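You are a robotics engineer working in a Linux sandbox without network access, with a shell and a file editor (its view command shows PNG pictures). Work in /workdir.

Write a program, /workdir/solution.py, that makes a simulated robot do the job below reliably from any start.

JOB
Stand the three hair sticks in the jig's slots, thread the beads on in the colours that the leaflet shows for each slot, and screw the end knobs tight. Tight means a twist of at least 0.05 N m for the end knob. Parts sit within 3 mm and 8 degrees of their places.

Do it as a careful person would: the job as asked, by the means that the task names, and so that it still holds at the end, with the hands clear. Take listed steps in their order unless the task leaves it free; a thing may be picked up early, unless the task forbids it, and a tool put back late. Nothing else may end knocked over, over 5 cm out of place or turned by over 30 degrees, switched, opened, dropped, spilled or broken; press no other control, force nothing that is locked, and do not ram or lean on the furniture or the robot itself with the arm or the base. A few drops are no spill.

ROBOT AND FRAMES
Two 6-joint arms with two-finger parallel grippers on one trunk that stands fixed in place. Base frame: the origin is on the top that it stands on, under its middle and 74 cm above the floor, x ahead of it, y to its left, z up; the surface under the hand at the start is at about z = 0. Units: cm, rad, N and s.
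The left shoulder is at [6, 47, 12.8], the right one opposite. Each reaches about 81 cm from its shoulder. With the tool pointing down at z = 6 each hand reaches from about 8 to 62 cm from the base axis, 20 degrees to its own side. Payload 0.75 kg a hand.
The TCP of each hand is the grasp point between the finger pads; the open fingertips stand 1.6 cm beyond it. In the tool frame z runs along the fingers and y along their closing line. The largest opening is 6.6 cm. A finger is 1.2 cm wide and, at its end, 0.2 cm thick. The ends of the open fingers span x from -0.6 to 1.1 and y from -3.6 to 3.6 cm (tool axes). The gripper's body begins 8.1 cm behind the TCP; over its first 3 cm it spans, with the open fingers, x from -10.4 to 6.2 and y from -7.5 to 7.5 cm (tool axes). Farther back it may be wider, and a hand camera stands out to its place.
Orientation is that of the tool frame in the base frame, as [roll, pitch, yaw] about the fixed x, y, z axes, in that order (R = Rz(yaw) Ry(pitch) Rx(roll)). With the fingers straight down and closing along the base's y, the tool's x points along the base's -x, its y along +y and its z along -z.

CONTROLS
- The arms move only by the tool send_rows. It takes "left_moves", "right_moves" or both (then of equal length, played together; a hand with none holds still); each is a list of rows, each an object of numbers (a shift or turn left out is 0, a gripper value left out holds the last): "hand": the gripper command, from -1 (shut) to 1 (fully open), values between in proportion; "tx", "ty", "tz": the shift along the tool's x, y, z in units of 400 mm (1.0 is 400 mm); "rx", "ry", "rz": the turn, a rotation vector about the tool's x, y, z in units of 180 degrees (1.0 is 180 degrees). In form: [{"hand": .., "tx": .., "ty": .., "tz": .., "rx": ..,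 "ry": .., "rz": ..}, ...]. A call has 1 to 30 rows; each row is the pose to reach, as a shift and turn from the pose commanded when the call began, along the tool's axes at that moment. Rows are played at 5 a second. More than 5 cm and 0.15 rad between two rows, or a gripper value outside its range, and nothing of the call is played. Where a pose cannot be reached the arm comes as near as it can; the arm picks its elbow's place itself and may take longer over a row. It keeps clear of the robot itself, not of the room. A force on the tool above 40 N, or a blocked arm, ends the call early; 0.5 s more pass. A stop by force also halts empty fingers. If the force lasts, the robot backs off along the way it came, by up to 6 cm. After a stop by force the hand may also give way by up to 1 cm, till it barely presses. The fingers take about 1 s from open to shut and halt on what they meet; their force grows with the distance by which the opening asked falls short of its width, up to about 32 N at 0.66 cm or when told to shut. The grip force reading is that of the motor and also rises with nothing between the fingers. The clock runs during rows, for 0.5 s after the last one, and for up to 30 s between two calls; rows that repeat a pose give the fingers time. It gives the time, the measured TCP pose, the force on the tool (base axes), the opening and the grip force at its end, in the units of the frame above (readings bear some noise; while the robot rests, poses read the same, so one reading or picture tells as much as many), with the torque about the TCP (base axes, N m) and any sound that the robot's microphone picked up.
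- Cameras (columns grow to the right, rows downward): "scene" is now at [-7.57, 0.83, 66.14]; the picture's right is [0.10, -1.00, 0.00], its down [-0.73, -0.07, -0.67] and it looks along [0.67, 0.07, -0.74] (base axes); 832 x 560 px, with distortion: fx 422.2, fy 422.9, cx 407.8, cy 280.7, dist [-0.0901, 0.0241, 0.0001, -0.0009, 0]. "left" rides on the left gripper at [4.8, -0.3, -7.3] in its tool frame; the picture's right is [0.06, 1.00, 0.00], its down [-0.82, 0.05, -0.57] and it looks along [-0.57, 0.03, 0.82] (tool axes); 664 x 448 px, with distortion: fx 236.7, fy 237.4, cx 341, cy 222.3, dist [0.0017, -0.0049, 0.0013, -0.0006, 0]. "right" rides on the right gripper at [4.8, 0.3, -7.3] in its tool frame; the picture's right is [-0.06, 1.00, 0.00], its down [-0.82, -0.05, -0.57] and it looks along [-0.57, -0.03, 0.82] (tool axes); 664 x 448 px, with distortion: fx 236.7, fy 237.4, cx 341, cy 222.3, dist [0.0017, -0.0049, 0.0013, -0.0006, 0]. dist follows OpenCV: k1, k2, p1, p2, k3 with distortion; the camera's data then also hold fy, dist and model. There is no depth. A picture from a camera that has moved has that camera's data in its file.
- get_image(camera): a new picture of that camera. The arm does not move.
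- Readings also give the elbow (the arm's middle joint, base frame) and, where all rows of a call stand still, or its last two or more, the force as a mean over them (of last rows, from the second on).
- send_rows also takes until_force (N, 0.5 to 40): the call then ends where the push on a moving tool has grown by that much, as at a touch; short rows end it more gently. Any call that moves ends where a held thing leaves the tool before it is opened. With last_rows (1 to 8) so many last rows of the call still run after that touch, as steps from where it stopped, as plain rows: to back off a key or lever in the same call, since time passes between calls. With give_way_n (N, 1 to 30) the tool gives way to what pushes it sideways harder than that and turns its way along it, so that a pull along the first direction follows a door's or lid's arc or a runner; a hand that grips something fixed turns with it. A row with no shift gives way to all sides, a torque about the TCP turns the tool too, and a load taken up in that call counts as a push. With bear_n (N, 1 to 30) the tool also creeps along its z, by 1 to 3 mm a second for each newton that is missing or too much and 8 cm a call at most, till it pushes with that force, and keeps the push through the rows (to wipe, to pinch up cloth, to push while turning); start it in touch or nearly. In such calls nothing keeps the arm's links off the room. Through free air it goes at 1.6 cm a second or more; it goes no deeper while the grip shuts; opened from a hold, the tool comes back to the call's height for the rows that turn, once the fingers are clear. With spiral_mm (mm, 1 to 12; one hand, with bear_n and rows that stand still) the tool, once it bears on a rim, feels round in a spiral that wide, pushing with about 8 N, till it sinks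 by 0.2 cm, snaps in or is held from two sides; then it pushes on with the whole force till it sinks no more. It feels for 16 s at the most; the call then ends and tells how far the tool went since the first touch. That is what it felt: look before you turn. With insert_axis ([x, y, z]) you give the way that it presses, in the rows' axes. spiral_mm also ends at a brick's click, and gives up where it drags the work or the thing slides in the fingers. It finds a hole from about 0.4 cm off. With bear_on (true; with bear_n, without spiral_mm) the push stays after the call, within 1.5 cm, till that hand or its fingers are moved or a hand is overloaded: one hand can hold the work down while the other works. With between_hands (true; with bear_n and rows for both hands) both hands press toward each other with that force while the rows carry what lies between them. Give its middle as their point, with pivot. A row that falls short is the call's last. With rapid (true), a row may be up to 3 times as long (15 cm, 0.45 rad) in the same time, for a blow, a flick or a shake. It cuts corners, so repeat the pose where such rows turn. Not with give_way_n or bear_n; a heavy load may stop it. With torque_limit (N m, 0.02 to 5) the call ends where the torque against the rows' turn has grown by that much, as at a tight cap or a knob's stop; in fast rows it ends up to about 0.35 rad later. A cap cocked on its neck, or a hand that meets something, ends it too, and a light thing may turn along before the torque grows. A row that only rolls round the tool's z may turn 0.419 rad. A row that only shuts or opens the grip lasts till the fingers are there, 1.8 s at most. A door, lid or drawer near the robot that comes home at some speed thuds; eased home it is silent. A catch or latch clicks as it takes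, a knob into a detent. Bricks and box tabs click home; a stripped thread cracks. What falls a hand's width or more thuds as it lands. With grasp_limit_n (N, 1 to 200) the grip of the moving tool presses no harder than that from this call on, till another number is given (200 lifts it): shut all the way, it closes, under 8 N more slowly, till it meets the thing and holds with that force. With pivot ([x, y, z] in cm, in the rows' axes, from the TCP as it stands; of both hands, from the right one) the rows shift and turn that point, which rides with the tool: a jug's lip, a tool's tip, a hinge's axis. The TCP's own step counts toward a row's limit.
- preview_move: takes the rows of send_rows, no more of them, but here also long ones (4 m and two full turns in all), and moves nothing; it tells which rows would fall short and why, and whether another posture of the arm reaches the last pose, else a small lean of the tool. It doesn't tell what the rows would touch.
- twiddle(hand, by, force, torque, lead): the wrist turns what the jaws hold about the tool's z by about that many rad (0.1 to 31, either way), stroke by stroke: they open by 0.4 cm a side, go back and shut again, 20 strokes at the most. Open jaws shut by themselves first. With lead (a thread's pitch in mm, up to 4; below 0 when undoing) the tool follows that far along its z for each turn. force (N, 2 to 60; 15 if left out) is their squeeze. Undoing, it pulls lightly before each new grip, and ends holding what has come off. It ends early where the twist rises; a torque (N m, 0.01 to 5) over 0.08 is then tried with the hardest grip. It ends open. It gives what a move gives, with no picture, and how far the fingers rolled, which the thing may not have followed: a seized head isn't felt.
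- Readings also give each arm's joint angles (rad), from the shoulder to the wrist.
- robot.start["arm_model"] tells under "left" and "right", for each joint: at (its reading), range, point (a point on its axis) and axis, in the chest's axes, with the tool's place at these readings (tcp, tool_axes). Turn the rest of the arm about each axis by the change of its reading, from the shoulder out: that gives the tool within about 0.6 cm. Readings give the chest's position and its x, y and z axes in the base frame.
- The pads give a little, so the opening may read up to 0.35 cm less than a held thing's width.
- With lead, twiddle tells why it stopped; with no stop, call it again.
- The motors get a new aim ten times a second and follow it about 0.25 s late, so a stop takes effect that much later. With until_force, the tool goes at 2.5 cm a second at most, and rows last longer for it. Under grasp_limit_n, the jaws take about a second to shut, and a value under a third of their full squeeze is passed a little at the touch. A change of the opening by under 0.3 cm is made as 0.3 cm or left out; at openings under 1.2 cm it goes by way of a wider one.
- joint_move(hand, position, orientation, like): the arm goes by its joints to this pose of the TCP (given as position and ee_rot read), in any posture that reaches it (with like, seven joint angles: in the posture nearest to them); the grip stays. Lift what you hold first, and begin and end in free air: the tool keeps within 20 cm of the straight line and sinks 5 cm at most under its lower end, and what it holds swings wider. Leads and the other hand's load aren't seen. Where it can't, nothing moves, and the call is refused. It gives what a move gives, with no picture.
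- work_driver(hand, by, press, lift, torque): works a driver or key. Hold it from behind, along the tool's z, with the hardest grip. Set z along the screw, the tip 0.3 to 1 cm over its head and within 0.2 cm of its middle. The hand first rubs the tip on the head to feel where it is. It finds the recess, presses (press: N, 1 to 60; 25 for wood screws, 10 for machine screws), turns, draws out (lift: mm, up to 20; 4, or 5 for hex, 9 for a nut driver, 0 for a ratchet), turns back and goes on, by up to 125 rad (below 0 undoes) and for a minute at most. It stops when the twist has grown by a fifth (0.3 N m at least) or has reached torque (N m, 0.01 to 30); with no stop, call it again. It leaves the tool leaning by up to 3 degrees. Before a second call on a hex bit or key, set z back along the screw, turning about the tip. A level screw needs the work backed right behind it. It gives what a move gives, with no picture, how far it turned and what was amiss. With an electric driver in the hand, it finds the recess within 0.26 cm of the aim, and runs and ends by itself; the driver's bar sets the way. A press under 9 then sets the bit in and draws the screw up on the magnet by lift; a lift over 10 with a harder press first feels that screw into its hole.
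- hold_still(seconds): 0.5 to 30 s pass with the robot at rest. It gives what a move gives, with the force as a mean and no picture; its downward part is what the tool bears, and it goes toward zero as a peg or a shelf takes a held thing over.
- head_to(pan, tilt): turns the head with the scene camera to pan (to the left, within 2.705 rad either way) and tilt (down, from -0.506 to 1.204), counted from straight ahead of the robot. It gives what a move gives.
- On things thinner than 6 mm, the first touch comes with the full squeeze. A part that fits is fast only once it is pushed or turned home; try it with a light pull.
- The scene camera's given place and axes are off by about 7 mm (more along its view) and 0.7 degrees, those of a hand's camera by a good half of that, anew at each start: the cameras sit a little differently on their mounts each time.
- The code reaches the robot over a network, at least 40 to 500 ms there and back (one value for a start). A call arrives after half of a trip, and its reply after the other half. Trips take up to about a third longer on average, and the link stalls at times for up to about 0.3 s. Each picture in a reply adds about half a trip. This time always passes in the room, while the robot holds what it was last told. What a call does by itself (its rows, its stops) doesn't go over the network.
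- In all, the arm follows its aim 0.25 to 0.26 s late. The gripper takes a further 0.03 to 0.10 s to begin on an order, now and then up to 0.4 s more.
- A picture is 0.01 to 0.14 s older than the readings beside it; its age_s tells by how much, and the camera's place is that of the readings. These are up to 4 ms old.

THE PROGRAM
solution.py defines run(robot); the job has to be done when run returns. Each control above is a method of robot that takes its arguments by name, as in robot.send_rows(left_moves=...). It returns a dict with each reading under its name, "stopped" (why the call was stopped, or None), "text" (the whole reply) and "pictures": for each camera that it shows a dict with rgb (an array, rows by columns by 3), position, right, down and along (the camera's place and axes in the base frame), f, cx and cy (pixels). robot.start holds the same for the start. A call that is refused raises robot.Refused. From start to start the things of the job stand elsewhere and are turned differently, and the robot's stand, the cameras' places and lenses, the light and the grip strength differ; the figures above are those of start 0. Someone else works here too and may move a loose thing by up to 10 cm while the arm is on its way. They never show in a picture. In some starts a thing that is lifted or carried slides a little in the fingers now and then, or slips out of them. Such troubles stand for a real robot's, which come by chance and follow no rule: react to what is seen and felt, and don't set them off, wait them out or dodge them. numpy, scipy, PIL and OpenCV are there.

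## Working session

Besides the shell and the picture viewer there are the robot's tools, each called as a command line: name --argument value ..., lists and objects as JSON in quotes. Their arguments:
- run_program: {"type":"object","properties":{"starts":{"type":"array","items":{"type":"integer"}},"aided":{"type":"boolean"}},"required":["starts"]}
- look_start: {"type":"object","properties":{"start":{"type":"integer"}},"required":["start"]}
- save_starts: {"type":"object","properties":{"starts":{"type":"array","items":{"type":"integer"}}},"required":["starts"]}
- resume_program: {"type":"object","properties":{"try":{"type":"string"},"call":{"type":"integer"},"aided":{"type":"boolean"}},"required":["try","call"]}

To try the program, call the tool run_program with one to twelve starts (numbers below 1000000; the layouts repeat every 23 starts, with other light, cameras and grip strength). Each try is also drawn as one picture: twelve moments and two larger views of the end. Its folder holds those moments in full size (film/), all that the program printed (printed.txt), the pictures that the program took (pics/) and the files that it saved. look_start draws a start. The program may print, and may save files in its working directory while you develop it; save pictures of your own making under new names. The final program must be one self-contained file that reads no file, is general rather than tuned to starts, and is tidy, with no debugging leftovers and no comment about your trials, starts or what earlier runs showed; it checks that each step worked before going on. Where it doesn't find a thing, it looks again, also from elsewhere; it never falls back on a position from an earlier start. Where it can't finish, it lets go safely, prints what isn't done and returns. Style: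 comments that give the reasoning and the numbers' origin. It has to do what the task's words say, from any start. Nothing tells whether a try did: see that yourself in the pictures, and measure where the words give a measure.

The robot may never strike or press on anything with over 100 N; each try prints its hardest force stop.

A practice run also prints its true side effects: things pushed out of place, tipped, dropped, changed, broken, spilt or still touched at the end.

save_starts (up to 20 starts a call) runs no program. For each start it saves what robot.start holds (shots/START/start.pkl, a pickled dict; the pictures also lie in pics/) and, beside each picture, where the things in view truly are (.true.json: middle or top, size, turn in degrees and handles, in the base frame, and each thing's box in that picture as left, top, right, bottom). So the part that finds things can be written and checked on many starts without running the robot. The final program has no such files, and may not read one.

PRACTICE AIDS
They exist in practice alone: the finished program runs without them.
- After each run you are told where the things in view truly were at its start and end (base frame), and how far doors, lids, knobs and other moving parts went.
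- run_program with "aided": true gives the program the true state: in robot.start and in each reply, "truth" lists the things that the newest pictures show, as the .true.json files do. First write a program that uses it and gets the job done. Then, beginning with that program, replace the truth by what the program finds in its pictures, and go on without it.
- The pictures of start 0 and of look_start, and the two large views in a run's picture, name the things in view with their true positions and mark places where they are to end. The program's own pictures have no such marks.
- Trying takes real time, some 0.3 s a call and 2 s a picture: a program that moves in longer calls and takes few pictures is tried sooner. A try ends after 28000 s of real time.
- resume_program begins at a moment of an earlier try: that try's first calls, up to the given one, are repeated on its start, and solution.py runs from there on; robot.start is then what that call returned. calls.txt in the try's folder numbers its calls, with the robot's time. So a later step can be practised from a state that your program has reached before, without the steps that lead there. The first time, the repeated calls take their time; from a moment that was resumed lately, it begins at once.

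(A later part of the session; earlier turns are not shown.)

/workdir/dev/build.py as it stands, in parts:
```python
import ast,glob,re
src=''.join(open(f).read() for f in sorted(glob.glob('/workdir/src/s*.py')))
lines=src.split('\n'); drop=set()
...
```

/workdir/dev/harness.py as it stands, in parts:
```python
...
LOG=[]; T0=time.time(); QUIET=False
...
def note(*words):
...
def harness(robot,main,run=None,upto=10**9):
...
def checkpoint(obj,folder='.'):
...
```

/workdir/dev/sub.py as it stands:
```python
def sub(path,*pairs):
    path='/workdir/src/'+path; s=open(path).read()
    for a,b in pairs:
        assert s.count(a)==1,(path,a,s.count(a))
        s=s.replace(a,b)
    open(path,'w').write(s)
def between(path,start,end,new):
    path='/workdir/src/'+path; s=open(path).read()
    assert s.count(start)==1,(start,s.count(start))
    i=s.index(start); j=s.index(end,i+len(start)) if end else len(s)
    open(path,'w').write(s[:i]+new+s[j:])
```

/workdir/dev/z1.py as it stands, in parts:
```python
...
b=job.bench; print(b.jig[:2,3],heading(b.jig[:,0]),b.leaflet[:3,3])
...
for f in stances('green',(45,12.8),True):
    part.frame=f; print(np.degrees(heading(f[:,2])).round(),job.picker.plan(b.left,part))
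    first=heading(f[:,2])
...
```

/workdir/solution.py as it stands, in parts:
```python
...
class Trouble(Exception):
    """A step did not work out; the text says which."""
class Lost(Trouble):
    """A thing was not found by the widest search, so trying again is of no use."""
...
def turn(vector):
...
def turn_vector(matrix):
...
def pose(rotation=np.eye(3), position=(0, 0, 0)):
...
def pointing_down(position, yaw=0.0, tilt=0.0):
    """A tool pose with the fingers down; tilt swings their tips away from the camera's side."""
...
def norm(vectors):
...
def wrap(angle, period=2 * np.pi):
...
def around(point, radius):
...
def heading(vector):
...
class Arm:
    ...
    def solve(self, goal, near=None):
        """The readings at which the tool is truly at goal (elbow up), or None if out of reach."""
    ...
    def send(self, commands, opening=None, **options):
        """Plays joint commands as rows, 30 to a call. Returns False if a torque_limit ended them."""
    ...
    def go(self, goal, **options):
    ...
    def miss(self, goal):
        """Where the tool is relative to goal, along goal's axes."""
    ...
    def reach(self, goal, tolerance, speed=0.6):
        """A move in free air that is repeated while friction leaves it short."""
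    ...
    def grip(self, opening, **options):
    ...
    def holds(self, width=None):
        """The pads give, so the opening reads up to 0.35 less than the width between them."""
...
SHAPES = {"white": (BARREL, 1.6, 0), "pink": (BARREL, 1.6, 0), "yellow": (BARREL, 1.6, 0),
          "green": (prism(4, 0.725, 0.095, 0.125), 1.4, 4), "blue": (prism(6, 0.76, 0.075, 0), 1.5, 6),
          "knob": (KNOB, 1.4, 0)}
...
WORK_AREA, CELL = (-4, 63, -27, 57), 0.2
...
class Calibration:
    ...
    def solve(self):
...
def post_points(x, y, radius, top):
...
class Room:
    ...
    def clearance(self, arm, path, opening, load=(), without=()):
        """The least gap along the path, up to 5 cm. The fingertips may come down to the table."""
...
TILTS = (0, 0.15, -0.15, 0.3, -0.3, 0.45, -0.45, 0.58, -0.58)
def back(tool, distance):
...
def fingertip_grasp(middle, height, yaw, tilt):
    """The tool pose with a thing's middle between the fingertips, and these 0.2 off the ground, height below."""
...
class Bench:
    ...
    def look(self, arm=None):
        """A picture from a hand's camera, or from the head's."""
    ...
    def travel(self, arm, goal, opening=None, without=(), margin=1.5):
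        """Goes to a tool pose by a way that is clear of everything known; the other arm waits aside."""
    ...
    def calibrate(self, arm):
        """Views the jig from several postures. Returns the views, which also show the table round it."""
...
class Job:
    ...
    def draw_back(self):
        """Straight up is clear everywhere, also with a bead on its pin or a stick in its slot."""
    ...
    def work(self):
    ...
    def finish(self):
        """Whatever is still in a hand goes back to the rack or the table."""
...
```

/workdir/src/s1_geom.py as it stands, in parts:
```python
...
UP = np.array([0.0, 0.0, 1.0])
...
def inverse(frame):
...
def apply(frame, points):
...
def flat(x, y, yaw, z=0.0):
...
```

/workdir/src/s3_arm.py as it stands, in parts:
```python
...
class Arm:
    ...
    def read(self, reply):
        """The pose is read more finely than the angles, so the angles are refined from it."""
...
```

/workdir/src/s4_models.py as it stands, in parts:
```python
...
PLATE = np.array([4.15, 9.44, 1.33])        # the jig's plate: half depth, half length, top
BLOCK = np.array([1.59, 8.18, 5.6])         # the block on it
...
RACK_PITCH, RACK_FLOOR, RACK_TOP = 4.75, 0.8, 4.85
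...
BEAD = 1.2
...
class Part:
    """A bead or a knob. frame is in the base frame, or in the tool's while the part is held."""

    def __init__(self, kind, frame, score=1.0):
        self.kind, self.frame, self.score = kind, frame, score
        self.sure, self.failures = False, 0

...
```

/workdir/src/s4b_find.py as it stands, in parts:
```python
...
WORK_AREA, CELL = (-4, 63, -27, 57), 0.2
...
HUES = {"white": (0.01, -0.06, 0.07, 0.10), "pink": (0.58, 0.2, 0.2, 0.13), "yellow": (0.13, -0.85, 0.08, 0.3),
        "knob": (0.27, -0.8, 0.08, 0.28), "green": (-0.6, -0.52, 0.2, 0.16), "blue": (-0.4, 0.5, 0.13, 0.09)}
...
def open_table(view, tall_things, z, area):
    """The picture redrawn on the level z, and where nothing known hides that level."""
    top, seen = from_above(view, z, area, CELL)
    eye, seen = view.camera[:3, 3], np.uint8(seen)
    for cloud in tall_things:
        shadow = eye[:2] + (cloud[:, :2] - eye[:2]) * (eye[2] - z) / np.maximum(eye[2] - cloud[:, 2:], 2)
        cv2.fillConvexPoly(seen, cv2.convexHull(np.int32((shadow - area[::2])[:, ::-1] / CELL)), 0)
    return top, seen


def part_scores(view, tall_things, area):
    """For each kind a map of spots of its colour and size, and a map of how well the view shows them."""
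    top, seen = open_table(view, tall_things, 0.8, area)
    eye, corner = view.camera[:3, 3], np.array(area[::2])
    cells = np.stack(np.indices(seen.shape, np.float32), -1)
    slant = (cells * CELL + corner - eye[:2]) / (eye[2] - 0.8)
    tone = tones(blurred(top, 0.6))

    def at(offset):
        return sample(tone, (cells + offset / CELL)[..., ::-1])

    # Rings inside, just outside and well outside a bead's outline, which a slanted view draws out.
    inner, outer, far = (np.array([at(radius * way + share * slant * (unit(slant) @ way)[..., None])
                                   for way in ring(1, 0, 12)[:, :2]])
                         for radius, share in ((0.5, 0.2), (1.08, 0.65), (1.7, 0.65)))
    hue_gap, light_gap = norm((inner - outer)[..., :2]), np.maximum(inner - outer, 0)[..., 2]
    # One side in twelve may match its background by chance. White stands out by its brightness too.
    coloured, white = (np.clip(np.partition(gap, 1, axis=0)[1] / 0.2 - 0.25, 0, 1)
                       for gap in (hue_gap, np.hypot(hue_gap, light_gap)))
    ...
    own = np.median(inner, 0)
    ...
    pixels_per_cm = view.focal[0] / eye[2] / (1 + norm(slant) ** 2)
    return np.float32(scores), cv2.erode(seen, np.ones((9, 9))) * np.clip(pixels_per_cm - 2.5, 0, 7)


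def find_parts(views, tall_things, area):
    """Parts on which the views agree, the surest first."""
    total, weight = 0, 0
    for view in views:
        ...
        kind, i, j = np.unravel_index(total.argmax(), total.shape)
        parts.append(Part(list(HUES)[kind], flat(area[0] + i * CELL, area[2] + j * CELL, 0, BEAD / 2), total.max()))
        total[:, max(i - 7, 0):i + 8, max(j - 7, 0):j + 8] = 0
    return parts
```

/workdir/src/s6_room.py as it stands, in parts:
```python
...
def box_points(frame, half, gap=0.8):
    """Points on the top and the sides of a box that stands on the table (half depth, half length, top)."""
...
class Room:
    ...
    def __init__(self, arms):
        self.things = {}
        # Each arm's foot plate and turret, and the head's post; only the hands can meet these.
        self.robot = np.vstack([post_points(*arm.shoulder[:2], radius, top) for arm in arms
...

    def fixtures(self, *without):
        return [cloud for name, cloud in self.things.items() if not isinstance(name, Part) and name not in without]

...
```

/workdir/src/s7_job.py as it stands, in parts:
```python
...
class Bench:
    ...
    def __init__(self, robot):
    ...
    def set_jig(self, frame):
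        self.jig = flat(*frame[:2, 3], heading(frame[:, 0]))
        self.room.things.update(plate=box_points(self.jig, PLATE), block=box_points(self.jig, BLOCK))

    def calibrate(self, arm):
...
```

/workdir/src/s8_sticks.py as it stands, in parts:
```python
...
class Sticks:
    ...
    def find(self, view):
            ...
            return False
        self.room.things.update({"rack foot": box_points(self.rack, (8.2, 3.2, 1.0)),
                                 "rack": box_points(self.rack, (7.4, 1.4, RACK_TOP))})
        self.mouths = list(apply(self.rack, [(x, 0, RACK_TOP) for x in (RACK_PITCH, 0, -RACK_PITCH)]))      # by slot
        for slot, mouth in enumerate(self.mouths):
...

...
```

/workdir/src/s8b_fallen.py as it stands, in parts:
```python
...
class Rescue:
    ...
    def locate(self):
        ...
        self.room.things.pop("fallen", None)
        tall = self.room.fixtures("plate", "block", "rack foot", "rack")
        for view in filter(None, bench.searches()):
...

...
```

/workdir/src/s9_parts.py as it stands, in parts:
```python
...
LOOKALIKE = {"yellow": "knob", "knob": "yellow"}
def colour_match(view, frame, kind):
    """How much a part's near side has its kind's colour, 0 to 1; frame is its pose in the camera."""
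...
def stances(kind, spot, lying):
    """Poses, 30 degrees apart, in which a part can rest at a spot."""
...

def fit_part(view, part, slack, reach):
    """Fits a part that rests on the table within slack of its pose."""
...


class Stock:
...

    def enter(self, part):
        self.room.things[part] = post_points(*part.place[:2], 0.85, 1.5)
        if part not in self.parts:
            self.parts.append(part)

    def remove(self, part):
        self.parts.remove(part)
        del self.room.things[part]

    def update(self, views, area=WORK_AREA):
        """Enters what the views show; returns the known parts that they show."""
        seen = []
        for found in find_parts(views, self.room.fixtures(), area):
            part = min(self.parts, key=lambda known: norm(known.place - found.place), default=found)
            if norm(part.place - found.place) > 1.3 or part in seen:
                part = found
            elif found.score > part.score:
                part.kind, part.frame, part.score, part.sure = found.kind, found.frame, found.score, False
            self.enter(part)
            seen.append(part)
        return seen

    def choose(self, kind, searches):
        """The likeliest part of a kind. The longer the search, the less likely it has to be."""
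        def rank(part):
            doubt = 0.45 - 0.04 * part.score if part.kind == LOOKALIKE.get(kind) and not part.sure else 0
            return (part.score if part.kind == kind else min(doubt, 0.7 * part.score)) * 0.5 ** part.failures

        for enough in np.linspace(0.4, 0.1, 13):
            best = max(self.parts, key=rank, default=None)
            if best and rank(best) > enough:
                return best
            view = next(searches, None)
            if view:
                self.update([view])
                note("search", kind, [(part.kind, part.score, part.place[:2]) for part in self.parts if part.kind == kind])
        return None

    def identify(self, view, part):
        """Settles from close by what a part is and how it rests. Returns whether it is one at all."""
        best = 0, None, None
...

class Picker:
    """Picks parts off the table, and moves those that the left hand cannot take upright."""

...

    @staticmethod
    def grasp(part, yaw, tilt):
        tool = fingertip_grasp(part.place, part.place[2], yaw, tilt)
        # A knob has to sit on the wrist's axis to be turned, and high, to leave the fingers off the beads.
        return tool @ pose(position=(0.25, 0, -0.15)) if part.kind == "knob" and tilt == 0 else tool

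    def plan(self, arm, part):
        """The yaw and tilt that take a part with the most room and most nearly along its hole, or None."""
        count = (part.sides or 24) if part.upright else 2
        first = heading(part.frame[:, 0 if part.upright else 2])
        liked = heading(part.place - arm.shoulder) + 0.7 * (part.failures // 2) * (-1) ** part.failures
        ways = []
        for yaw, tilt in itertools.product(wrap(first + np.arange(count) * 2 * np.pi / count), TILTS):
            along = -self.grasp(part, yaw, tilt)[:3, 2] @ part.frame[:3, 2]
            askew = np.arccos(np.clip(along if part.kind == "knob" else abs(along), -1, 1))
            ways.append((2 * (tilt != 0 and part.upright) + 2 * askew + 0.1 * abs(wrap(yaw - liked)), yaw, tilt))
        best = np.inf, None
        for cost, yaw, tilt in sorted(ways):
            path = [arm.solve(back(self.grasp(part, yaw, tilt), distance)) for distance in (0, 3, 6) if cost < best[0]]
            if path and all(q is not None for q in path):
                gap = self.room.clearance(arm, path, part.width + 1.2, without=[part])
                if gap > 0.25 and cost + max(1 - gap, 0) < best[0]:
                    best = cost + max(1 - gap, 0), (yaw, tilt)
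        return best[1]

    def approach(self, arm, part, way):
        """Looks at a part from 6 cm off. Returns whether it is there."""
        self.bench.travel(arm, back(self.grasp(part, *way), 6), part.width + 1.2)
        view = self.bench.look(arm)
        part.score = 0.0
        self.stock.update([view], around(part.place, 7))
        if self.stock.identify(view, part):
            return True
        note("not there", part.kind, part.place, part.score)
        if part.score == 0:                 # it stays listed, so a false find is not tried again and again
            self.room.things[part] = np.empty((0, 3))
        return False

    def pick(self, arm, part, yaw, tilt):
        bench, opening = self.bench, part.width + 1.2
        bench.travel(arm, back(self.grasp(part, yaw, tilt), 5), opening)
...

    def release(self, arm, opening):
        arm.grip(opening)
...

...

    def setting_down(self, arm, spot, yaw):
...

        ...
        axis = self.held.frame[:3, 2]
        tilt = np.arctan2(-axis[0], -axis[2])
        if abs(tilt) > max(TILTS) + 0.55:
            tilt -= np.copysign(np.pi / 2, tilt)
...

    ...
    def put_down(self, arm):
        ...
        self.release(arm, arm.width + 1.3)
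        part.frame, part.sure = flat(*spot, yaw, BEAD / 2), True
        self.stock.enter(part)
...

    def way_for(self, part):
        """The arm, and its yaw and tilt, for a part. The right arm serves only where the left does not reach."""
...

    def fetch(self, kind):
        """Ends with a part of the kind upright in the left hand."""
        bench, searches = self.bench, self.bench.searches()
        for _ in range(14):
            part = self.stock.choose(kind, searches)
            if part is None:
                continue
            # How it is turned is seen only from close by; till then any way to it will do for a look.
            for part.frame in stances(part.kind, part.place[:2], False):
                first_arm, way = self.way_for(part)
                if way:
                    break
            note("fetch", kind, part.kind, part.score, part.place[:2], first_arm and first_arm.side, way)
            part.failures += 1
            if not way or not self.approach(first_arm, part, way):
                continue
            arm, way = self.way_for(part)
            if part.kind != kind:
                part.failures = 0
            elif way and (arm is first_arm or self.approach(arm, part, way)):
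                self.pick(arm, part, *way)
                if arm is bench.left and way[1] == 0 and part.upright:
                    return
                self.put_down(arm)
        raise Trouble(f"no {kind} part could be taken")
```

```bash
cd /workdir; grep -n "open_table\|find_parts\|part_scores\|box_points\|stances(" src/*.py | cut -c1-150; python - <<'EOF'
exec(open('/workdir/dev/sub.py').read())
sub('s4b_find.py',
("""    for cloud in tall_things:
        shadow = eye[:2] + (cloud[:, :2] - eye[:2]) * (eye[2] - z) / np.maximum(eye[2] - cloud[:, 2:], 2)
        cv2.fillConvexPoly(seen, cv2.convexHull(np.int32((shadow - area[::2])[:, ::-1] / CELL)), 0)
""","""    for cloud in tall_things:
        cloud = cloud[cloud[:, 2] > z - 0.3]
        if len(cloud):
            shadow = eye[:2] + (cloud[:, :2] - eye[:2]) * (eye[2] - z) / np.maximum(eye[2] - cloud[:, 2:], 2)
            cv2.fillConvexPoly(seen, cv2.convexHull(np.int32((shadow - area[::2])[:, ::-1] / CELL + 0.5)), 0)
"""),
("def part_scores(view, tall_things, area):","def part_scores(view, tall_things, area, ground):"),
("""    top, seen = open_table(view, tall_things, 0.8, area)
    eye, corner = view.camera[:3, 3], np.array(area[::2])
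""","""    top, seen = open_table(view, tall_things, ground + 0.8, area)
    eye, corner = view.camera[:3, 3] - ground * UP, np.array(area[::2])
"""),
("np.ones((9, 9))) * np.clip(pixels_per_cm","np.ones((7, 7))) * np.clip(pixels_per_cm"),
('''def find_parts(views, tall_things, area):
    """Parts on which the views agree, the surest first."""''','''def find_parts(views, tall_things, area, ground):
    """Parts resting at the height ground on which the views agree, the surest first."""'''),
("part_scores(view, tall_things, area)\n        total","part_scores(view, tall_things, area, ground)\n        total"),
("""        parts.append(Part(list(HUES)[kind], flat(area[0] + i * CELL, area[2] + j * CELL, 0, BEAD / 2), total.max()))
""","""        frame = flat(area[0] + i * CELL, area[2] + j * CELL, 0, ground + BEAD / 2)
        parts.append(Part(list(HUES)[kind], frame, total.max(), ground))
"""))
sub('s4_models.py',
("""    def __init__(self, kind, frame, score=1.0):
        self.kind, self.frame, self.score = kind, frame, score
""","""    def __init__(self, kind, frame, score=1.0, ground=0.0):
        self.kind, self.frame, self.score, self.ground = kind, frame, score, ground
"""))
sub('s6_room.py',
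("""        self.things = {}
""","""        self.things, self.ledges = {}, {}
"""),
("""    def fixtures(self, *without):""",'''    def add_ledge(self, name, frame, half):
        """A box on whose top a fallen part can come to rest."""
        self.things[name], self.ledges[name] = box_points(frame, half), (frame, half)

    def ground(self, point):
        return max([half[2] for frame, half in self.ledges.values()
                    if np.all(np.abs(apply(inverse(frame), point))[:2] < half[:2])], default=0.0)

    def under(self, part):
        """A part and the ledges that are no higher than its own, which the fingers may come down to."""
        return [part] + [name for name, (_, half) in self.ledges.items() if half[2] <= part.ground]

    def fixtures(self, *without):'''))
sub('s7_job.py',
("""        self.room.things.update(plate=box_points(self.jig, PLATE), block=box_points(self.jig, BLOCK))
""","""        self.room.add_ledge("plate", self.jig, PLATE)
        self.room.add_ledge("block", self.jig, BLOCK)
"""))
sub('s8_sticks.py',
("""        self.room.things.update({"rack foot": box_points(self.rack, (8.2, 3.2, 1.0)),
                                 "rack": box_points(self.rack, (7.4, 1.4, RACK_TOP))})
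""","""        self.room.add_ledge("rack foot", self.rack, (8.2, 3.2, 1.0))
        self.room.add_ledge("rack", self.rack, (7.4, 1.4, RACK_TOP))
"""))
sub('s8b_fallen.py',("""self.room.fixtures("plate", "block", "rack foot", "rack")""","self.room.fixtures(*self.room.ledges)"))
EOF
python - <<'EOF'
exec(open('/workdir/dev/harness.py').read())
import glob
for r in ['027_start5','027_start6','027_start7','027_start10','027_start11','029_start1','029_start4','023_start2','023_start3','023_start8','023_start9']:
    L=open(f'runs/{r}/notes.txt').read().split('\n')
    print(r,[l for l in L if '| stock' in l][0][-330:])
EOF
```

```text
src/s4b_find.py:22:def open_table(view, tall_things, z, area):
src/s4b_find.py:32:def part_scores(view, tall_things, area):
src/s4b_find.py:34:    top, seen = open_table(view, tall_things, 0.8, area)
src/s4b_find.py:60:def find_parts(views, tall_things, area):
src/s4b_find.py:64:        scores, quality = part_scores(view, tall_things, area)
src/s6_room.py:5:def box_points(frame, half, gap=0.8):
src/s7_job.py:150:                                 "other kit": box_points(other @ flat(-19, -2, 0), (17, 19, 10), 2)})
src/s7_job.py:155:        self.room.things.update(plate=box_points(self.jig, PLATE), block=box_points(self.jig, BLOCK))
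src/s8_sticks.py:79:        self.room.things.update({"rack foot": box_points(self.rack, (8.2, 3.2, 1.0)),
src/s8_sticks.py:80:                                 "rack": box_points(self.rack, (7.4, 1.4, RACK_TOP))})
src/s8b_fallen.py:10:    top, seen = open_table(view, tall_things, 0.5, area)
src/s9_parts.py:15:def stances(kind, spot, lying):
src/s9_parts.py:49:        for found in find_parts(views, self.room.fixtures(), area):
src/s9_parts.py:80:                fit = max((fit_part(view, Part(kind, frame), 0.3, 14) for frame in stances(kind, part.place[:2], lying)),
src/s9_parts.py:242:            for part.frame in stances(part.kind, part.place[:2], False):
027_start5  [43. 21.]] [pink 0.94 [36. -3.]] [pink 0.89 [22. 30.]] [white 0.89 [28.  1.]] [white 0.88 [22. 13.]] [green 0.88 [23.  8.]] [green 0.87 [16. 10.]] [knob 0.86 [44. 11.]] [knob 0.82 [44. -1.]] [knob 0.78 [25. 37.]] [knob 0.74 [45. -5.]] [yellow 0.74 [19. -1.]] [blue 0.72 [43.  5.]] [blue 0.47 [17. 24.]] [yellow 0.35 [ 21. -14.]]]
027_start6 [44.  8.]] [white 0.91 [36. 41.]] [pink 0.91 [24. 25.]] [white 0.91 [34.  4.]] [pink 0.88 [21. 29.]] [pink 0.84 [24.  1.]] [knob 0.83 [39.  3.]] [yellow 0.81 [26.  6.]] [knob 0.81 [38. -5.]] [knob 0.79 [30.  4.]] [yellow 0.77 [28. -3.]] [blue 0.76 [45. 27.]] [blue 0.72 [18. 17.]] [white 0.52 [14. 30.]] [yellow 0.26 [ 21. -13.]]]
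027_start7 0 [43.  4.]] [yellow 0.90 [44. 10.]] [green 0.88 [19. 32.]] [pink 0.88 [23.  8.]] [pink 0.84 [47. 48.]] [white 0.84 [22. 15.]] [knob 0.83 [45. 15.]] [white 0.82 [21. 39.]] [knob 0.79 [41. -1.]] [knob 0.76 [27. -1.]] [blue 0.76 [40. 10.]] [blue 0.71 [21. 22.]] [pink 0.70 [12. 11.]] [yellow 0.68 [13.  6.]] [yellow 0.34 [21. -8.]]]
027_start10 [35. -2.]] [white 0.90 [20. 22.]] [green 0.90 [26.  4.]] [pink 0.89 [23. 10.]] [white 0.88 [24. 32.]] [blue 0.83 [35. 31.]] [knob 0.82 [39. -1.]] [pink 0.79 [ 9. 25.]] [knob 0.78 [32. -7.]] [knob 0.78 [37.  4.]] [yellow 0.77 [19. 36.]] [yellow 0.75 [28. -4.]] [pink 0.74 [13. 22.]] [blue 0.71 [22.  3.]] [yellow 0.36 [ 21. -13.]]]
027_start11 0 [25. 21.]] [white 0.90 [45. 31.]] [pink 0.87 [27.  2.]] [knob 0.87 [45.  4.]] [knob 0.85 [34. -0.]] [knob 0.83 [48. -1.]] [white 0.82 [31. 26.]] [knob 0.77 [44. 48.]] [yellow 0.67 [24. -9.]] [white 0.61 [52. -7.]] [blue 0.56 [21. 13.]] [green 0.53 [24. 25.]] [blue 0.51 [47. 13.]] [knob 0.35 [ 27. -14.]] [white 0.27 [-3.  2.]]]
029_start1 0 [31. -9.]] [green 0.89 [44. 13.]] [knob 0.89 [32. -2.]] [knob 0.88 [40.  4.]] [pink 0.88 [20. 29.]] [white 0.86 [35. 33.]] [white 0.84 [46. 40.]] [yellow 0.82 [40. -2.]] [white 0.77 [35. -8.]] [blue 0.76 [25. 16.]] [knob 0.74 [14. 34.]] [pink 0.68 [35. 47.]] [blue 0.67 [25. 27.]] [white 0.40 [-3.  1.]] [knob 0.25 [ 23. -14.]]]
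029_start4 [35. 31.]] [green 0.93 [42. 13.]] [white 0.93 [43. 19.]] [pink 0.87 [29. -2.]] [white 0.87 [38.  2.]] [white 0.85 [25.  9.]] [green 0.84 [19. -0.]] [blue 0.81 [26. 33.]] [knob 0.77 [43.  4.]] [knob 0.77 [26. 48.]] [blue 0.75 [41. 10.]] [knob 0.75 [43. -3.]] [knob 0.70 [28.  3.]] [yellow 0.66 [24. -7.]] [yellow 0.46 [ 21. -14.]]]
023_start2 [41. -0.]] [green 0.93 [30. 25.]] [pink 0.91 [22. 14.]] [white 0.90 [28. 19.]] [white 0.88 [24. 23.]] [green 0.88 [49. -1.]] [knob 0.84 [47.  8.]] [knob 0.81 [45.  2.]] [yellow 0.79 [27. -4.]] [knob 0.78 [45. -6.]] [blue 0.76 [30. 41.]] [blue 0.75 [48.  3.]] [yellow 0.72 [16. 21.]] [white 0.67 [40. -7.]] [knob 0.40 [ 26. -13.]]]
023_start3 6 [50. 20.]] [pink 0.93 [50.  0.]] [white 0.89 [50. 34.]] [knob 0.86 [41.  6.]] [knob 0.85 [50. 16.]] [white 0.85 [25. 33.]] [knob 0.84 [45. -3.]] [white 0.83 [27. -2.]] [yellow 0.77 [21.  6.]] [blue 0.70 [26. 27.]] [knob 0.69 [19. 37.]] [green 0.67 [33.  2.]] [green 0.63 [53. -6.]] [knob 0.34 [ 27. -13.]] [blue 0.30 [19. 20.]]]
023_start8 3 [38.  0.]] [white 0.92 [40. 24.]] [green 0.90 [45. 21.]] [pink 0.90 [20. 27.]] [pink 0.89 [19. 33.]] [white 0.84 [46. -3.]] [green 0.83 [15.  1.]] [yellow 0.83 [27. 32.]] [knob 0.82 [44.  3.]] [knob 0.81 [43.  9.]] [white 0.81 [22. -1.]] [blue 0.81 [23. 19.]] [knob 0.73 [29.  0.]] [yellow 0.72 [26. -1.]] [blue 0.71 [20. 23.]]]
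023_start9 47.  9.]] [green 0.92 [51. 26.]] [pink 0.89 [35.  2.]] [yellow 0.86 [39. -5.]] [knob 0.86 [47. 21.]] [yellow 0.83 [25. 14.]] [knob 0.79 [44. -2.]] [knob 0.78 [51. -2.]] [blue 0.75 [29. 15.]] [white 0.71 [31. 41.]] [pink 0.71 [21. 20.]] [white 0.62 [42. 47.]] [blue 0.57 [17. 11.]] [white 0.38 [ 56. -14.]] [knob 0.33 [ 28. -13.]]]
```

```bash
cd /workdir; grep -h -A6 "fetch.* -1[34]\.[0-9]*\]" runs/02[3-9]*/notes.txt | cut -c1-150 | head -30; echo; grep -h "is it" runs/02[3-9]*/notes.txt | awk '{print $4,$5,int($6*10)/10}' | sort | uniq -c | awk '{printf "%s:%s-%s-%s  ",$1,$2,$3,$4} END {print ""}'
```

```text
517| fetch white white 0.71 [ 55.6 -14.4] right [-0.52 0.30]
519|   is it white False 0.95 75 0.88 [ 0.02  0.03 -0.06] [ 0. -0.  1.]
522| close white 1.00 96 [-0.08 -0.03  0.04]
525| grip [-0.07  0.17 -0.07] 1.51 12.30
528| held 0.70 82 [ 0.52 -0.02  1.39] [ 0.17 -0.02 -0.01] [-0.28  0.   -0.96]
530| put [-0.04 -0.02 -0.07] [31.08  4.48]
532| fetch white white 1.00 [31.08  4.48] left [-1.05 0]
--
540| fetch yellow yellow 0.46 [ 21.4 -13.8] left [-1.31 0.30]
542|   is it yellow False 0.22 18 0.20 [-0.42  0.35 -0.04] [-0. -0.  1.]
542|   is it knob False 0.17 10 0.75 [ 0.13  0.46 -0.04] [-0. -0.  1.]
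542|   is it yellow True 0.41 26 0.20 [0.1  0.72 0.16] [ 0.99 -0.16 -0.  ]
542|   is it knob True 0.43 26 0.80 [0.14 0.6  0.06] [-0.12 -0.99  0.  ]
542| not there yellow [ 21.4 -13.8   0.6] 0.00
542| fetch yellow knob 0.70 [27.8  2.6] left [-1.05 0]

2:blue-False-0.3  1:blue-False-0.4  2:blue-False-0.5  1:blue-False-0.6  6:blue-False-0.7  7:blue-False-0.8  12:blue-False-0.9  1:blue-True-0.4  13:blue-True-0.5  3:blue-True-0.6  1:blue-True-0.7  1:blue-True-0.8  1:green-False-0.1  1:green-False-0.2  2:green-False-0.3  5:green-False-0.4  6:green-False-0.5  3:green-False-0.6  2:green-False-0.7  14:green-False-0.8  20:green-False-0.9  1:green-False-1  1:green-True-0.2  1:green-True-0.3  4:green-True-0.5  7:green-True-0.6  16:green-True-0.7  5:green-True-0.8  3:knob-False-0  1:knob-False-0.1  6:knob-False-0.3  14:knob-False-0.4  7:knob-False-0.5  5:knob-False-0.6  17:knob-False-0.9  26:knob-False-1  2:knob-True-0  1:knob-True-0.1  1:knob-True-0.4  3:knob-True-0.6  3:knob-True-0.7  6:pink-False-0.8  33:pink-False-0.9  5:pink-False-1  1:pink-True-0.5  2:pink-True-0.6  3:pink-True-0.7  19:white-False-0.9  20:white-False-1  3:yellow-False-0  2:yellow-False-0.2  23:yellow-False-0.3  17:yellow-False-0.4  2:yellow-False-0.5  2:yellow-False-0.6  1:yellow-False-0.7  3:yellow-False-0.8  24:yellow-False-0.9  2:yellow-False-1  2:yellow-True-0  1:yellow-True-0.2  1:yellow-True-0.4  2:yellow-True-0.5  4:yellow-True-0.6  
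```

```bash
cd /workdir; python - <<'EOF'
exec(open('/workdir/dev/sub.py').read())
between('s9_parts.py','def stances(','def fit_part','''def stances(kind, spot, ground, lying):
    """Poses, 30 degrees apart, in which a part can rest at a spot."""
    _, width, sides = SHAPES[kind]
    if lying:
        on_side = pose(np.array([[0, 0, 1], [1, 0, 0], [0, 1, 0]]))
        return [flat(*spot, yaw, ground + width / 2) @ on_side
                for yaw in np.radians(range(0, 360 if kind == "knob" else 180, 30))]
    return [flat(*spot, yaw, ground + BEAD / 2) for yaw in np.radians(range(0, 360 // (sides or 12), 30))]


def least_support(kind):
    """The share of its outline that a part has to show; a blue bead fades into the mat."""
    return 0.42 if kind == "blue" else 0.52


''')
between('s9_parts.py','    def enter(self, part):','class Picker','''    def enter(self, part):
        self.room.things[part] = post_points(*part.place[:2], 0.85, 1.5) + part.ground * UP
        if part not in self.parts:
            self.parts.append(part)

    def remove(self, part):
        self.parts.remove(part)
        del self.room.things[part]

    def update(self, views, area=WORK_AREA, ground=0.0):
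        """Enters what the views show at one level; returns the known parts that they show."""
        seen = []
        for found in find_parts(views, self.room.fixtures(), area, ground):
            if self.room.ground(found.place) != ground:
                continue
            part = min(self.parts, key=lambda known: norm(known.place - found.place), default=found)
            if norm(part.place - found.place) > 1.3 or part in seen:
                part = found
            elif found.score > part.score:
                part.kind, part.frame, part.score, part.ground, part.sure = found.kind, found.frame, found.score, ground, False
            self.enter(part)
            seen.append(part)
        return seen

    def choose(self, kind, searches):
        """The likeliest part of a kind. The longer the search, the less likely it has to be."""
        def rank(part):
            doubt = 0.45 - 0.04 * part.score if part.kind == LOOKALIKE.get(kind) and not part.sure else 0
            return (part.score if part.kind == kind else min(doubt, 0.7 * part.score)) * 0.5 ** part.failures

        for enough in np.linspace(0.4, 0.05, 15):
            best = max(self.parts, key=rank, default=None)
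            if best and rank(best) > enough:
                return best
            view = next(searches, None)
            if view:
                self.update([view])
                for frame, half in self.room.ledges.values():
                    self.update([view], around(frame[:3, 3], max(half) + 2), half[2])
                note("search", kind, [(part.kind, part.score, part.place) for part in self.parts if part.kind == kind])
        return None

    def identify(self, view, part):
        """Settles from close by what a part is and how it rests. Returns whether it is one at all."""
        best = 0, None, None
        for lying in (False, True):
            for kind in sorted({part.kind, LOOKALIKE.get(part.kind, part.kind)}) if best[0] < 0.9 else ():
                fit = max((fit_part(view, Part(kind, frame), 0.3, 14)
                           for frame in stances(kind, part.place[:2], part.ground, lying)), key=lambda fit: fit.support)
                colour = colour_match(view, inverse(view.camera) @ fit.frame, kind)
                note("  is it", kind, lying, fit.support, fit.count, colour, fit.frame[:3, 3] - part.place, fit.frame[:3, 2])
                if colour > 0.08 and fit.support - 0.03 * lying > max(best[0], least_support(kind)):
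                    best = fit.support - 0.03 * lying, kind, fit.frame
        if best[0]:
            part.kind, part.frame, part.score, part.sure = best[1], best[2], 1.0, True
            self.enter(part)
        return best[0] > 0


''')
between('s9_parts.py','    @staticmethod\n    def grasp(part','    def release(','''    @staticmethod
    def grasp(part, yaw, tilt, aside):
        tool = fingertip_grasp(part.place, part.place[2] - part.ground, yaw, tilt)
        # A knob has to sit on the wrist's axis to be turned, and high, to leave the fingers off the beads.
        return tool @ pose(position=(0.25, 0, -0.15) if part.kind == "knob" and tilt == aside == 0 else (aside, 0, 0))

    def plan(self, arm, part, square):
        """The yaw, tilt and sideways shift that take a part with the most room, or None.

        A square grasp meets the part's sides, as nearly along its hole as can be. Any other
        only serves to get the part out of a corner."""
        count = 24 if not square else (part.sides or 24) if part.upright else 2
        first = heading(part.frame[:, 0 if part.upright else 2])
        liked = heading(part.place - arm.shoulder) + 0.7 * (part.failures // 2) * (-1) ** part.failures
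        ways = []
        for way in itertools.product(wrap(first + np.arange(count) * 2 * np.pi / count), TILTS,
                                     (0,) if square else (0, 0.35, -0.35)):
            yaw, tilt, aside = way
            if part.upright:
                cost = 2 * (tilt != 0) + 2 * abs(tilt)
            elif square:
                along = -self.grasp(part, *way)[:3, 2] @ part.frame[:3, 2]
                cost = 2 * np.arccos(np.clip(along if part.kind == "knob" else abs(along), -1, 1))
            else:
                cost = abs(tilt) + abs(np.sin(2 * (yaw - first)))
            ways.append((cost + 3 * abs(aside) + 0.1 * abs(wrap(yaw - liked)), way))
        best = np.inf, None
        for cost, way in sorted(ways):
            path = [arm.solve(back(self.grasp(part, *way), distance)) for distance in (0, 3, 6) if cost < best[0]]
            if path and all(q is not None for q in path):
                gap = self.room.clearance(arm, path, part.width + 1.2, without=self.room.under(part))
                if gap > (0.25 if square else 0.1) and cost + max(1 - gap, 0) < best[0]:
                    best = cost + max(1 - gap, 0), way
        return best[1]

    def way_for(self, part, choices):
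        """The arm and the way for a part, and whether that is square. The left arm is preferred."""
        bench = self.bench
        for square, arm in itertools.product(choices, bench.arms):
            way = self.plan(arm, part, square)
            if way and arm not in bench.calibrated:
                self.stock.update(bench.calibrate(arm))
                way = self.plan(arm, part, square)
            if way:
                return arm, way, square
        return None, None, False

    def approach(self, arm, part, way):
        """Looks at a part from 6 cm off. Returns whether it is there."""
        self.bench.travel(arm, back(self.grasp(part, *way), 6), part.width + 1.2)
        view = self.bench.look(arm)
        part.score = 0.0
        self.stock.update([view], around(part.place, 7), part.ground)
        if self.stock.identify(view, part):
            return True
        note("not there", part.kind, part.place, part.score)
        if part.score == 0:                 # it stays listed, so a false find is not tried again and again
            self.room.things[part] = np.empty((0, 3))
        return False

    def pick(self, arm, part, way, square):
        bench, opening, (yaw, tilt, aside) = self.bench, part.width + 1.2, way
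        bench.travel(arm, back(self.grasp(part, *way), 5), opening)
        arm.go(back(self.grasp(part, *way), 2.5), speed=1.2)
        fit = fit_part(bench.look(arm), part, 0.15, 8)
        note("close", part.kind, fit.support, fit.count, fit.frame[:3, 3] - part.place)
        if fit.support < least_support(part.kind):
            raise Trouble(f"the {part.kind} part is no longer in place")
        yaw += square * turn_vector(fit.frame @ inverse(part.frame))[2]
        part.frame = fit.frame
        tool = self.grasp(part, yaw, tilt, aside)
        arm.reach(back(tool, 1.1), 0.2)
        arm.reach(tool, (0.1, 0.2, 0.13), 0.4)
        held = inverse(arm.tool()) @ part.frame
        arm.grip(0, grasp_limit_n=15)
        note("grip", arm.miss(tool), arm.width, arm.squeeze)
        if not arm.holds(part.width if square else None):
            arm.grip(opening)
            raise Trouble(f"the fingers missed the {part.kind} part")
        if part.kind != "knob" and held[2, 2] > 0:      # a bead is the same either way up
            held = held @ pose(turn([0, np.pi, 0]))
        self.stock.remove(part)
        self.held = Part(part.kind, pose(held[:3, :3], held[:3, 3] * [1, 0, 1]))
        bench.load = [self.held.place]
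        arm.go(back(arm.tool(), 3), speed=1.5, free=False)

''')
sub('s9_parts.py',
("""        tilt = np.arctan2(-axis[0], -axis[2])
""","""        tilt = np.arctan2(-axis[0], -axis[2]) if abs(axis[1]) < 0.4 else 0
"""),
("part.frame, part.sure = flat(*spot, yaw, BEAD / 2), True","part.frame, part.sure = flat(*spot, yaw, BEAD / 2), True"))
between('s9_parts.py','    def way_for(self, part):',None,'''    def fetch(self, kind):
        """Ends with a part of the kind upright in the left hand."""
        bench, searches = self.bench, self.bench.searches()
        for _ in range(16):
            part = self.stock.choose(kind, searches)
            if part is None:
                continue
            # How it rests is seen only from close by; till then any way to it will do for a look.
            first_arm, way, _ = self.way_for(part, [False])
            note("fetch", kind, part.kind, part.score, part.place, first_arm and first_arm.side, way)
            part.failures += 1
            if not way or not self.approach(first_arm, part, way):
                continue
            if part.kind != kind:
                part.failures = 0
                continue
            arm, way, square = self.way_for(part, [True, False])
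            if way and arm is not first_arm and self.approach(arm, part, way):
                way = self.plan(arm, part, square)
            note("way", arm and arm.side, way, square)
            if way and part.score:
                self.pick(arm, part, way, square)
                if arm is bench.left and square and way[1] == 0 and part.upright:
                    return
                self.put_down(arm)
        raise Lost(f"no {kind} part could be taken")
''')
EOF
cat > dev/y5.py <<'EOF'
# practice only: sticks stood, then one part after another is dropped near the jig and fetched again, several times
exec(open('/workdir/dev/harness.py').read())
def main(robot):
    job=Job(robot); b=job.bench; a=b.left
    job.to_do=job.to_do[:4]; job.work()
    g=np.random.default_rng(int(abs(b.jig[0,3])*1e5))
    kinds=['knob','blue','knob','green','knob','pink','knob','white','yellow','knob']
    for kind in kinds:
        try:
            note('==',kind,checkpoint(job))
            for p in job.stock.parts: p.failures=0
            for k in range(3):
                try: job.picker.fetch(kind); break
                except Lost: raise
                except Trouble as t: note('TROUBLE',t); job.draw_back()
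            for p in job.stock.parts:
                if p.kind in (kind,LOOKALIKE.get(kind)): p.failures=20
            for rep in range(2):
                if g.random()<.6: at=apply(b.jig,(g.uniform(-7,-2.5),g.uniform(-10,10),21.5))
                else: at=apply(b.jig,(g.uniform(-16,-12),g.uniform(-10,10),g.uniform(6,20)))
                b.travel(a,pointing_down(at,g.uniform(-.5,.5),g.uniform(-.1,.1)))
                a.grip(a.width+.7); a.send([a.command]*10); note('DROP',kind,a.tool()[:3,3],checkpoint(job)); job.draw_back()
                for k in range(4):
                    try: job.picker.fetch(kind); note('GOT',kind); break
                    except Lost: raise
                    except Trouble as t:
                        note('TROUBLE',t); job.draw_back()
                        for arm in b.arms:
                            if job.picker.held and arm.holds(): job.picker.put_down(arm)
                else: raise Lost('four tries')
            job.picker.put_down(a)
        except Trouble as t:
            print(len(LOG),kind,t); note('LOST',t); job.draw_back()
    job.finish()
def run(robot):
    open('code.py','w').write(''.join(open(f).read() for f in sorted(glob.glob('/workdir/src/s*.py'))))
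    harness(robot,main)
EOF
sed -i 's/job.picker.plan(b.left,part)/job.picker.plan(b.left,part,True),job.picker.plan(b.left,part,False)/; /first=heading/,$d' dev/z1.py; sed -i 's/^for f in stances(.green.,(45,12.8),True):/part.ground=0; b.room.ledges={}\nfor f in stances("green",(45,12.8),0,True):/' dev/z1.py; time python dev/z1.py | tail -6; cp dev/y5.py solution.py
```

```text
0.0 None (np.float64(-0.2617993877991509), 0.3, 0)
30.0 (np.float64(-2.617993877991495), -0.3, 0) (np.float64(-2.617993877991495), -0.15, 0)
60.0 None (np.float64(-0.5235987755982983), 0.3, 0)
90.0 None (np.float64(-0.26179938779914913), 0.3, 0)
120.0 None (np.float64(-2.617993877991495), -0.15, 0)
150.0 None (np.float64(-0.5235987755982983), 0.3, 0)
real	0m4.276s
user	0m4.278s
sys	0m0.172s
```

run_program --starts '[2,3,5,10]' --aided true

```text
start 2: the program ran to its end; ended at 2573 s after 1389 calls; force stops 0; side effects: none; picture: runs/030_start2/film.png
truly, at the start (base frame, cm): hair stick middle [38.3, 36.4, 8.6], turned -93.0 degrees; green bead middle [49.6, -0.8, 0.6], turned 63.0 degrees; white bead middle [24.4, 22.1, 0.6], turned -114.0 degrees; pink bead middle [42.0, -0.4, 0.6], turned 134.0 degrees; white bead middle [28.3, 18.6, 0.6], turned 84.0 degrees; hair stick middle [42.4, 34.6, 8.6], turned -158.0 degrees; blue bead middle [49.1, 3.4, 0.6], turned -91.0 degrees; yellow bead middle [28.2, -3.8, 0.6], turned -51.0 degrees; blue bead middle [30.1, 40.1, 0.6], turned -25.0 degrees; white bead middle [41.2, -7.5, 0.6], turned -85.0 degrees; hair stick middle [46.8, 32.4, 8.6], turned -48.0 degrees; pink bead middle [22.4, 13.5, 0.6], turned 87.0 degrees; green bead middle [30.6, 25.0, 0.6], turned -133.0 degrees; yellow bead middle [17.0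, 20.9, 0.6], turned -35.0 degrees; pink bead middle [46.8, 14.4, 0.6], turned -41.0 degrees; end knob middle [48.0, 8.0, 0.7], turned -85.0 degrees
truly, at the end (base frame, cm): 
513 knob four tries
1083 knob no knob part could be taken
1234 yellow no yellow part could be taken
1387 knob no knob part could be taken
calls 1389 cpu 296

start 3: the program ran to its end; ended at 2558 s after 1322 calls; force stops 0; side effects: none; picture: runs/030_start3/film.png
truly, at the start (base frame, cm): hair stick middle [33.9, 39.5, 8.6], turned -70.0 degrees; green bead middle [53.2, -7.5, 0.6], turned 172.0 degrees; white bead middle [25.3, 31.6, 0.6], turned -149.0 degrees; pink bead middle [50.4, -0.6, 0.6], turned 169.0 degrees; white bead middle [49.8, 32.5, 0.6], turned 58.0 degrees; hair stick middle [38.5, 39.5, 8.6], turned -135.0 degrees; blue bead middle [19.3, 19.2, 0.6], turned 137.0 degrees; yellow bead middle [21.0, 5.3, 0.6], turned 48.0 degrees; blue bead middle [26.8, 25.5, 0.6], turned 172.0 degrees; white bead middle [27.3, -3.2, 0.6], turned -167.0 degrees; hair stick middle [43.4, 39.1, 8.6], turned -25.0 degrees; pink bead middle [49.9, 19.4, 0.6], turned 44.0 degrees; green bead middle [33.6, 0.9, 0.6], turned 114.0 degrees; yellow bead middle [19.9, 36.7, 0.6], turned 167.0 degrees; pink bead middle [47.9, 23.2, 0.6], turned 58.0 degrees; end knob middle [50.2, 15.3, 0.7], turned -63.0 degrees
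truly, at the end (base frame, cm): 
354 knob no knob part could be taken
929 pink no pink part could be taken
1065 knob no knob part could be taken
calls 1322 cpu 267

start 5: the program ran to its end; ended at 2279 s after 1376 calls; force stops 0; side effects: hs bead20 on the floor; picture: runs/030_start5/film.png
truly, at the start (base frame, cm): hair stick middle [34.8, 40.7, 8.6], turned -60.0 degrees; green bead middle [22.9, 7.9, 0.6], turned 128.0 degrees; white bead middle [22.6, 12.7, 0.6], turned -113.0 degrees; pink bead middle [36.6, -3.3, 0.6], turned 58.0 degrees; white bead middle [49.6, 43.1, 0.6], turned 142.0 degrees; hair stick middle [39.3, 41.4, 8.6], turned -125.0 degrees; blue bead middle [43.3, 5.0, 0.6], turned -159.0 degrees; yellow bead middle [19.6, -1.4, 0.6], turned -127.0 degrees; blue bead middle [17.6, 23.4, 0.6], turned 137.0 degrees; white bead middle [28.2, 0.8, 0.6], turned -29.0 degrees; hair stick middle [44.2, 42.0, 8.6], turned -15.0 degrees; pink bead middle [43.0, 20.8, 0.6], turned -98.0 degrees; green bead middle [16.6, 9.7, 0.6], turned 22.0 degrees; yellow bead middle [24.7, 37.1, 0.6], turned -142.0 degrees; pink bead middle [22.1, 29.9, 0.6], turned 122.0 degrees; end knob middle [44.3, 10.4, 0.7], turned 139.0 degrees
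truly, at the end (base frame, cm): hair stick middle [33.0, 11.2, 9.0], turned -90.0 degrees; green bead middle [22.4, 6.9, 0.6], turned -148.0 degrees; white bead middle [21.1, 14.4, 0.6], turned -72.0 degrees; pink bead middle [36.6, -3.3, 0.6], turned 58.0 degrees; white bead middle [49.6, 43.1, 0.6], turned 142.0 degrees; hair stick middle [33.0, 17.0, 9.0], turned -92.0 degrees; blue bead middle [4.1, -6.3, 0.8], turned -137.0 degrees; yellow bead middle [19.6, -1.4, 0.6], turned -127.0 degrees; blue bead middle [15.0, 15.2, 0.6], turned -135.0 degrees; white bead middle [21.6, 18.4, 0.8], turned -60.0 degrees; hair stick middle [33.0, 22.8, 9.0], turned -92.0 degrees; green bead middle [16.6, 9.7, 0.6], turned 22.0 degrees; yellow bead middle [25.7, 28.9, 0.6], turned -45.0 degrees; pink bead middle [21.2, 30.7, 0.6], turned 120.0 degrees; end knob middle [14.7, 4.4, 0.7], turned 44.0 degrees; end knob middle [24.9, 3.1, 0.7], turned 164.0 degrees
851 pink no pink part could be taken
1174 white there is no free spot to set the part down
1268 yellow there is no free spot to set the part down
calls 1376 cpu 123

start 10: the program ran to its end; ended at 3135 s after 1952 calls; force stops 0; side effects: none; picture: runs/030_start10/film.png
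truly, at the start (base frame, cm): hair stick middle [31.8, 38.9, 8.6], turned -73.0 degrees; green bead middle [19.3, 10.7, 0.6], turned -105.0 degrees; white bead middle [24.3, 32.6, 0.6], turned 6.0 degrees; pink bead middle [23.8, 10.0, 0.6], turned 124.0 degrees; white bead middle [20.8, 22.1, 0.6], turned -109.0 degrees; hair stick middle [36.4, 38.6, 8.6], turned -138.0 degrees; blue bead middle [22.2, 3.4, 0.6], turned -52.0 degrees; yellow bead middle [28.2, -3.4, 0.6], turned -15.0 degrees; blue bead middle [35.7, 30.7, 0.6], turned 50.0 degrees; white bead middle [35.2, -1.7, 0.6], turned 126.0 degrees; hair stick middle [41.2, 38.0, 8.6], turned -28.0 degrees; pink bead middle [13.4, 21.7, 0.6], turned 161.0 degrees; green bead middle [26.0, 3.9, 0.6], turned 75.0 degrees; yellow bead middle [19.5, 36.3, 0.6], turned 124.0 degrees; pink bead middle [9.5, 24.8, 0.6], turned -54.0 degrees; end knob middle [37.8, 3.8, 0.7], turned -108.0 degrees
truly, at the end (base frame, cm): hair stick middle [33.0, 11.2, 9.0], turned -90.0 degrees; green bead middle [17.1, 15.3, 0.6], turned 17.0 degrees; white bead middle [24.3, 32.6, 0.6], turned 6.0 degrees; pink bead middle [15.1, 9.4, 0.6], turned 179.0 degrees; white bead middle [15.0, 28.9, 0.6], turned -110.0 degrees; hair stick middle [33.0, 16.9, 9.0], turned -91.0 degrees; blue bead middle [18.2, 0.9, 0.6], turned 97.0 degrees; yellow bead middle [21.2, 13.3, 0.6], turned -99.0 degrees; blue bead middle [18.2, -7.1, 0.6], turned 33.0 degrees; white bead middle [27.5, 22.3, 0.8], turned -129.0 degrees; hair stick middle [33.1, 22.7, 9.0], turned -91.0 degrees; pink bead middle [13.3, 21.9, 0.6], turned 163.0 degrees; green bead middle [26.0, 3.9, 0.6], turned 75.0 degrees; yellow bead middle [19.5, 36.3, 0.6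], turned 124.0 degrees; pink bead middle [9.5, 24.8, 0.6], turned -54.0 degrees; end knob middle [37.8, 3.8, 0.7], turned -108.0 degrees
526 knob no knob part could be taken
627 blue no blue part could be taken
875 knob no knob part could be taken
1208 knob no knob part could be taken
1572 white no white part could be taken
1949 knob no knob part could be taken
calls 1952 cpu 179
```

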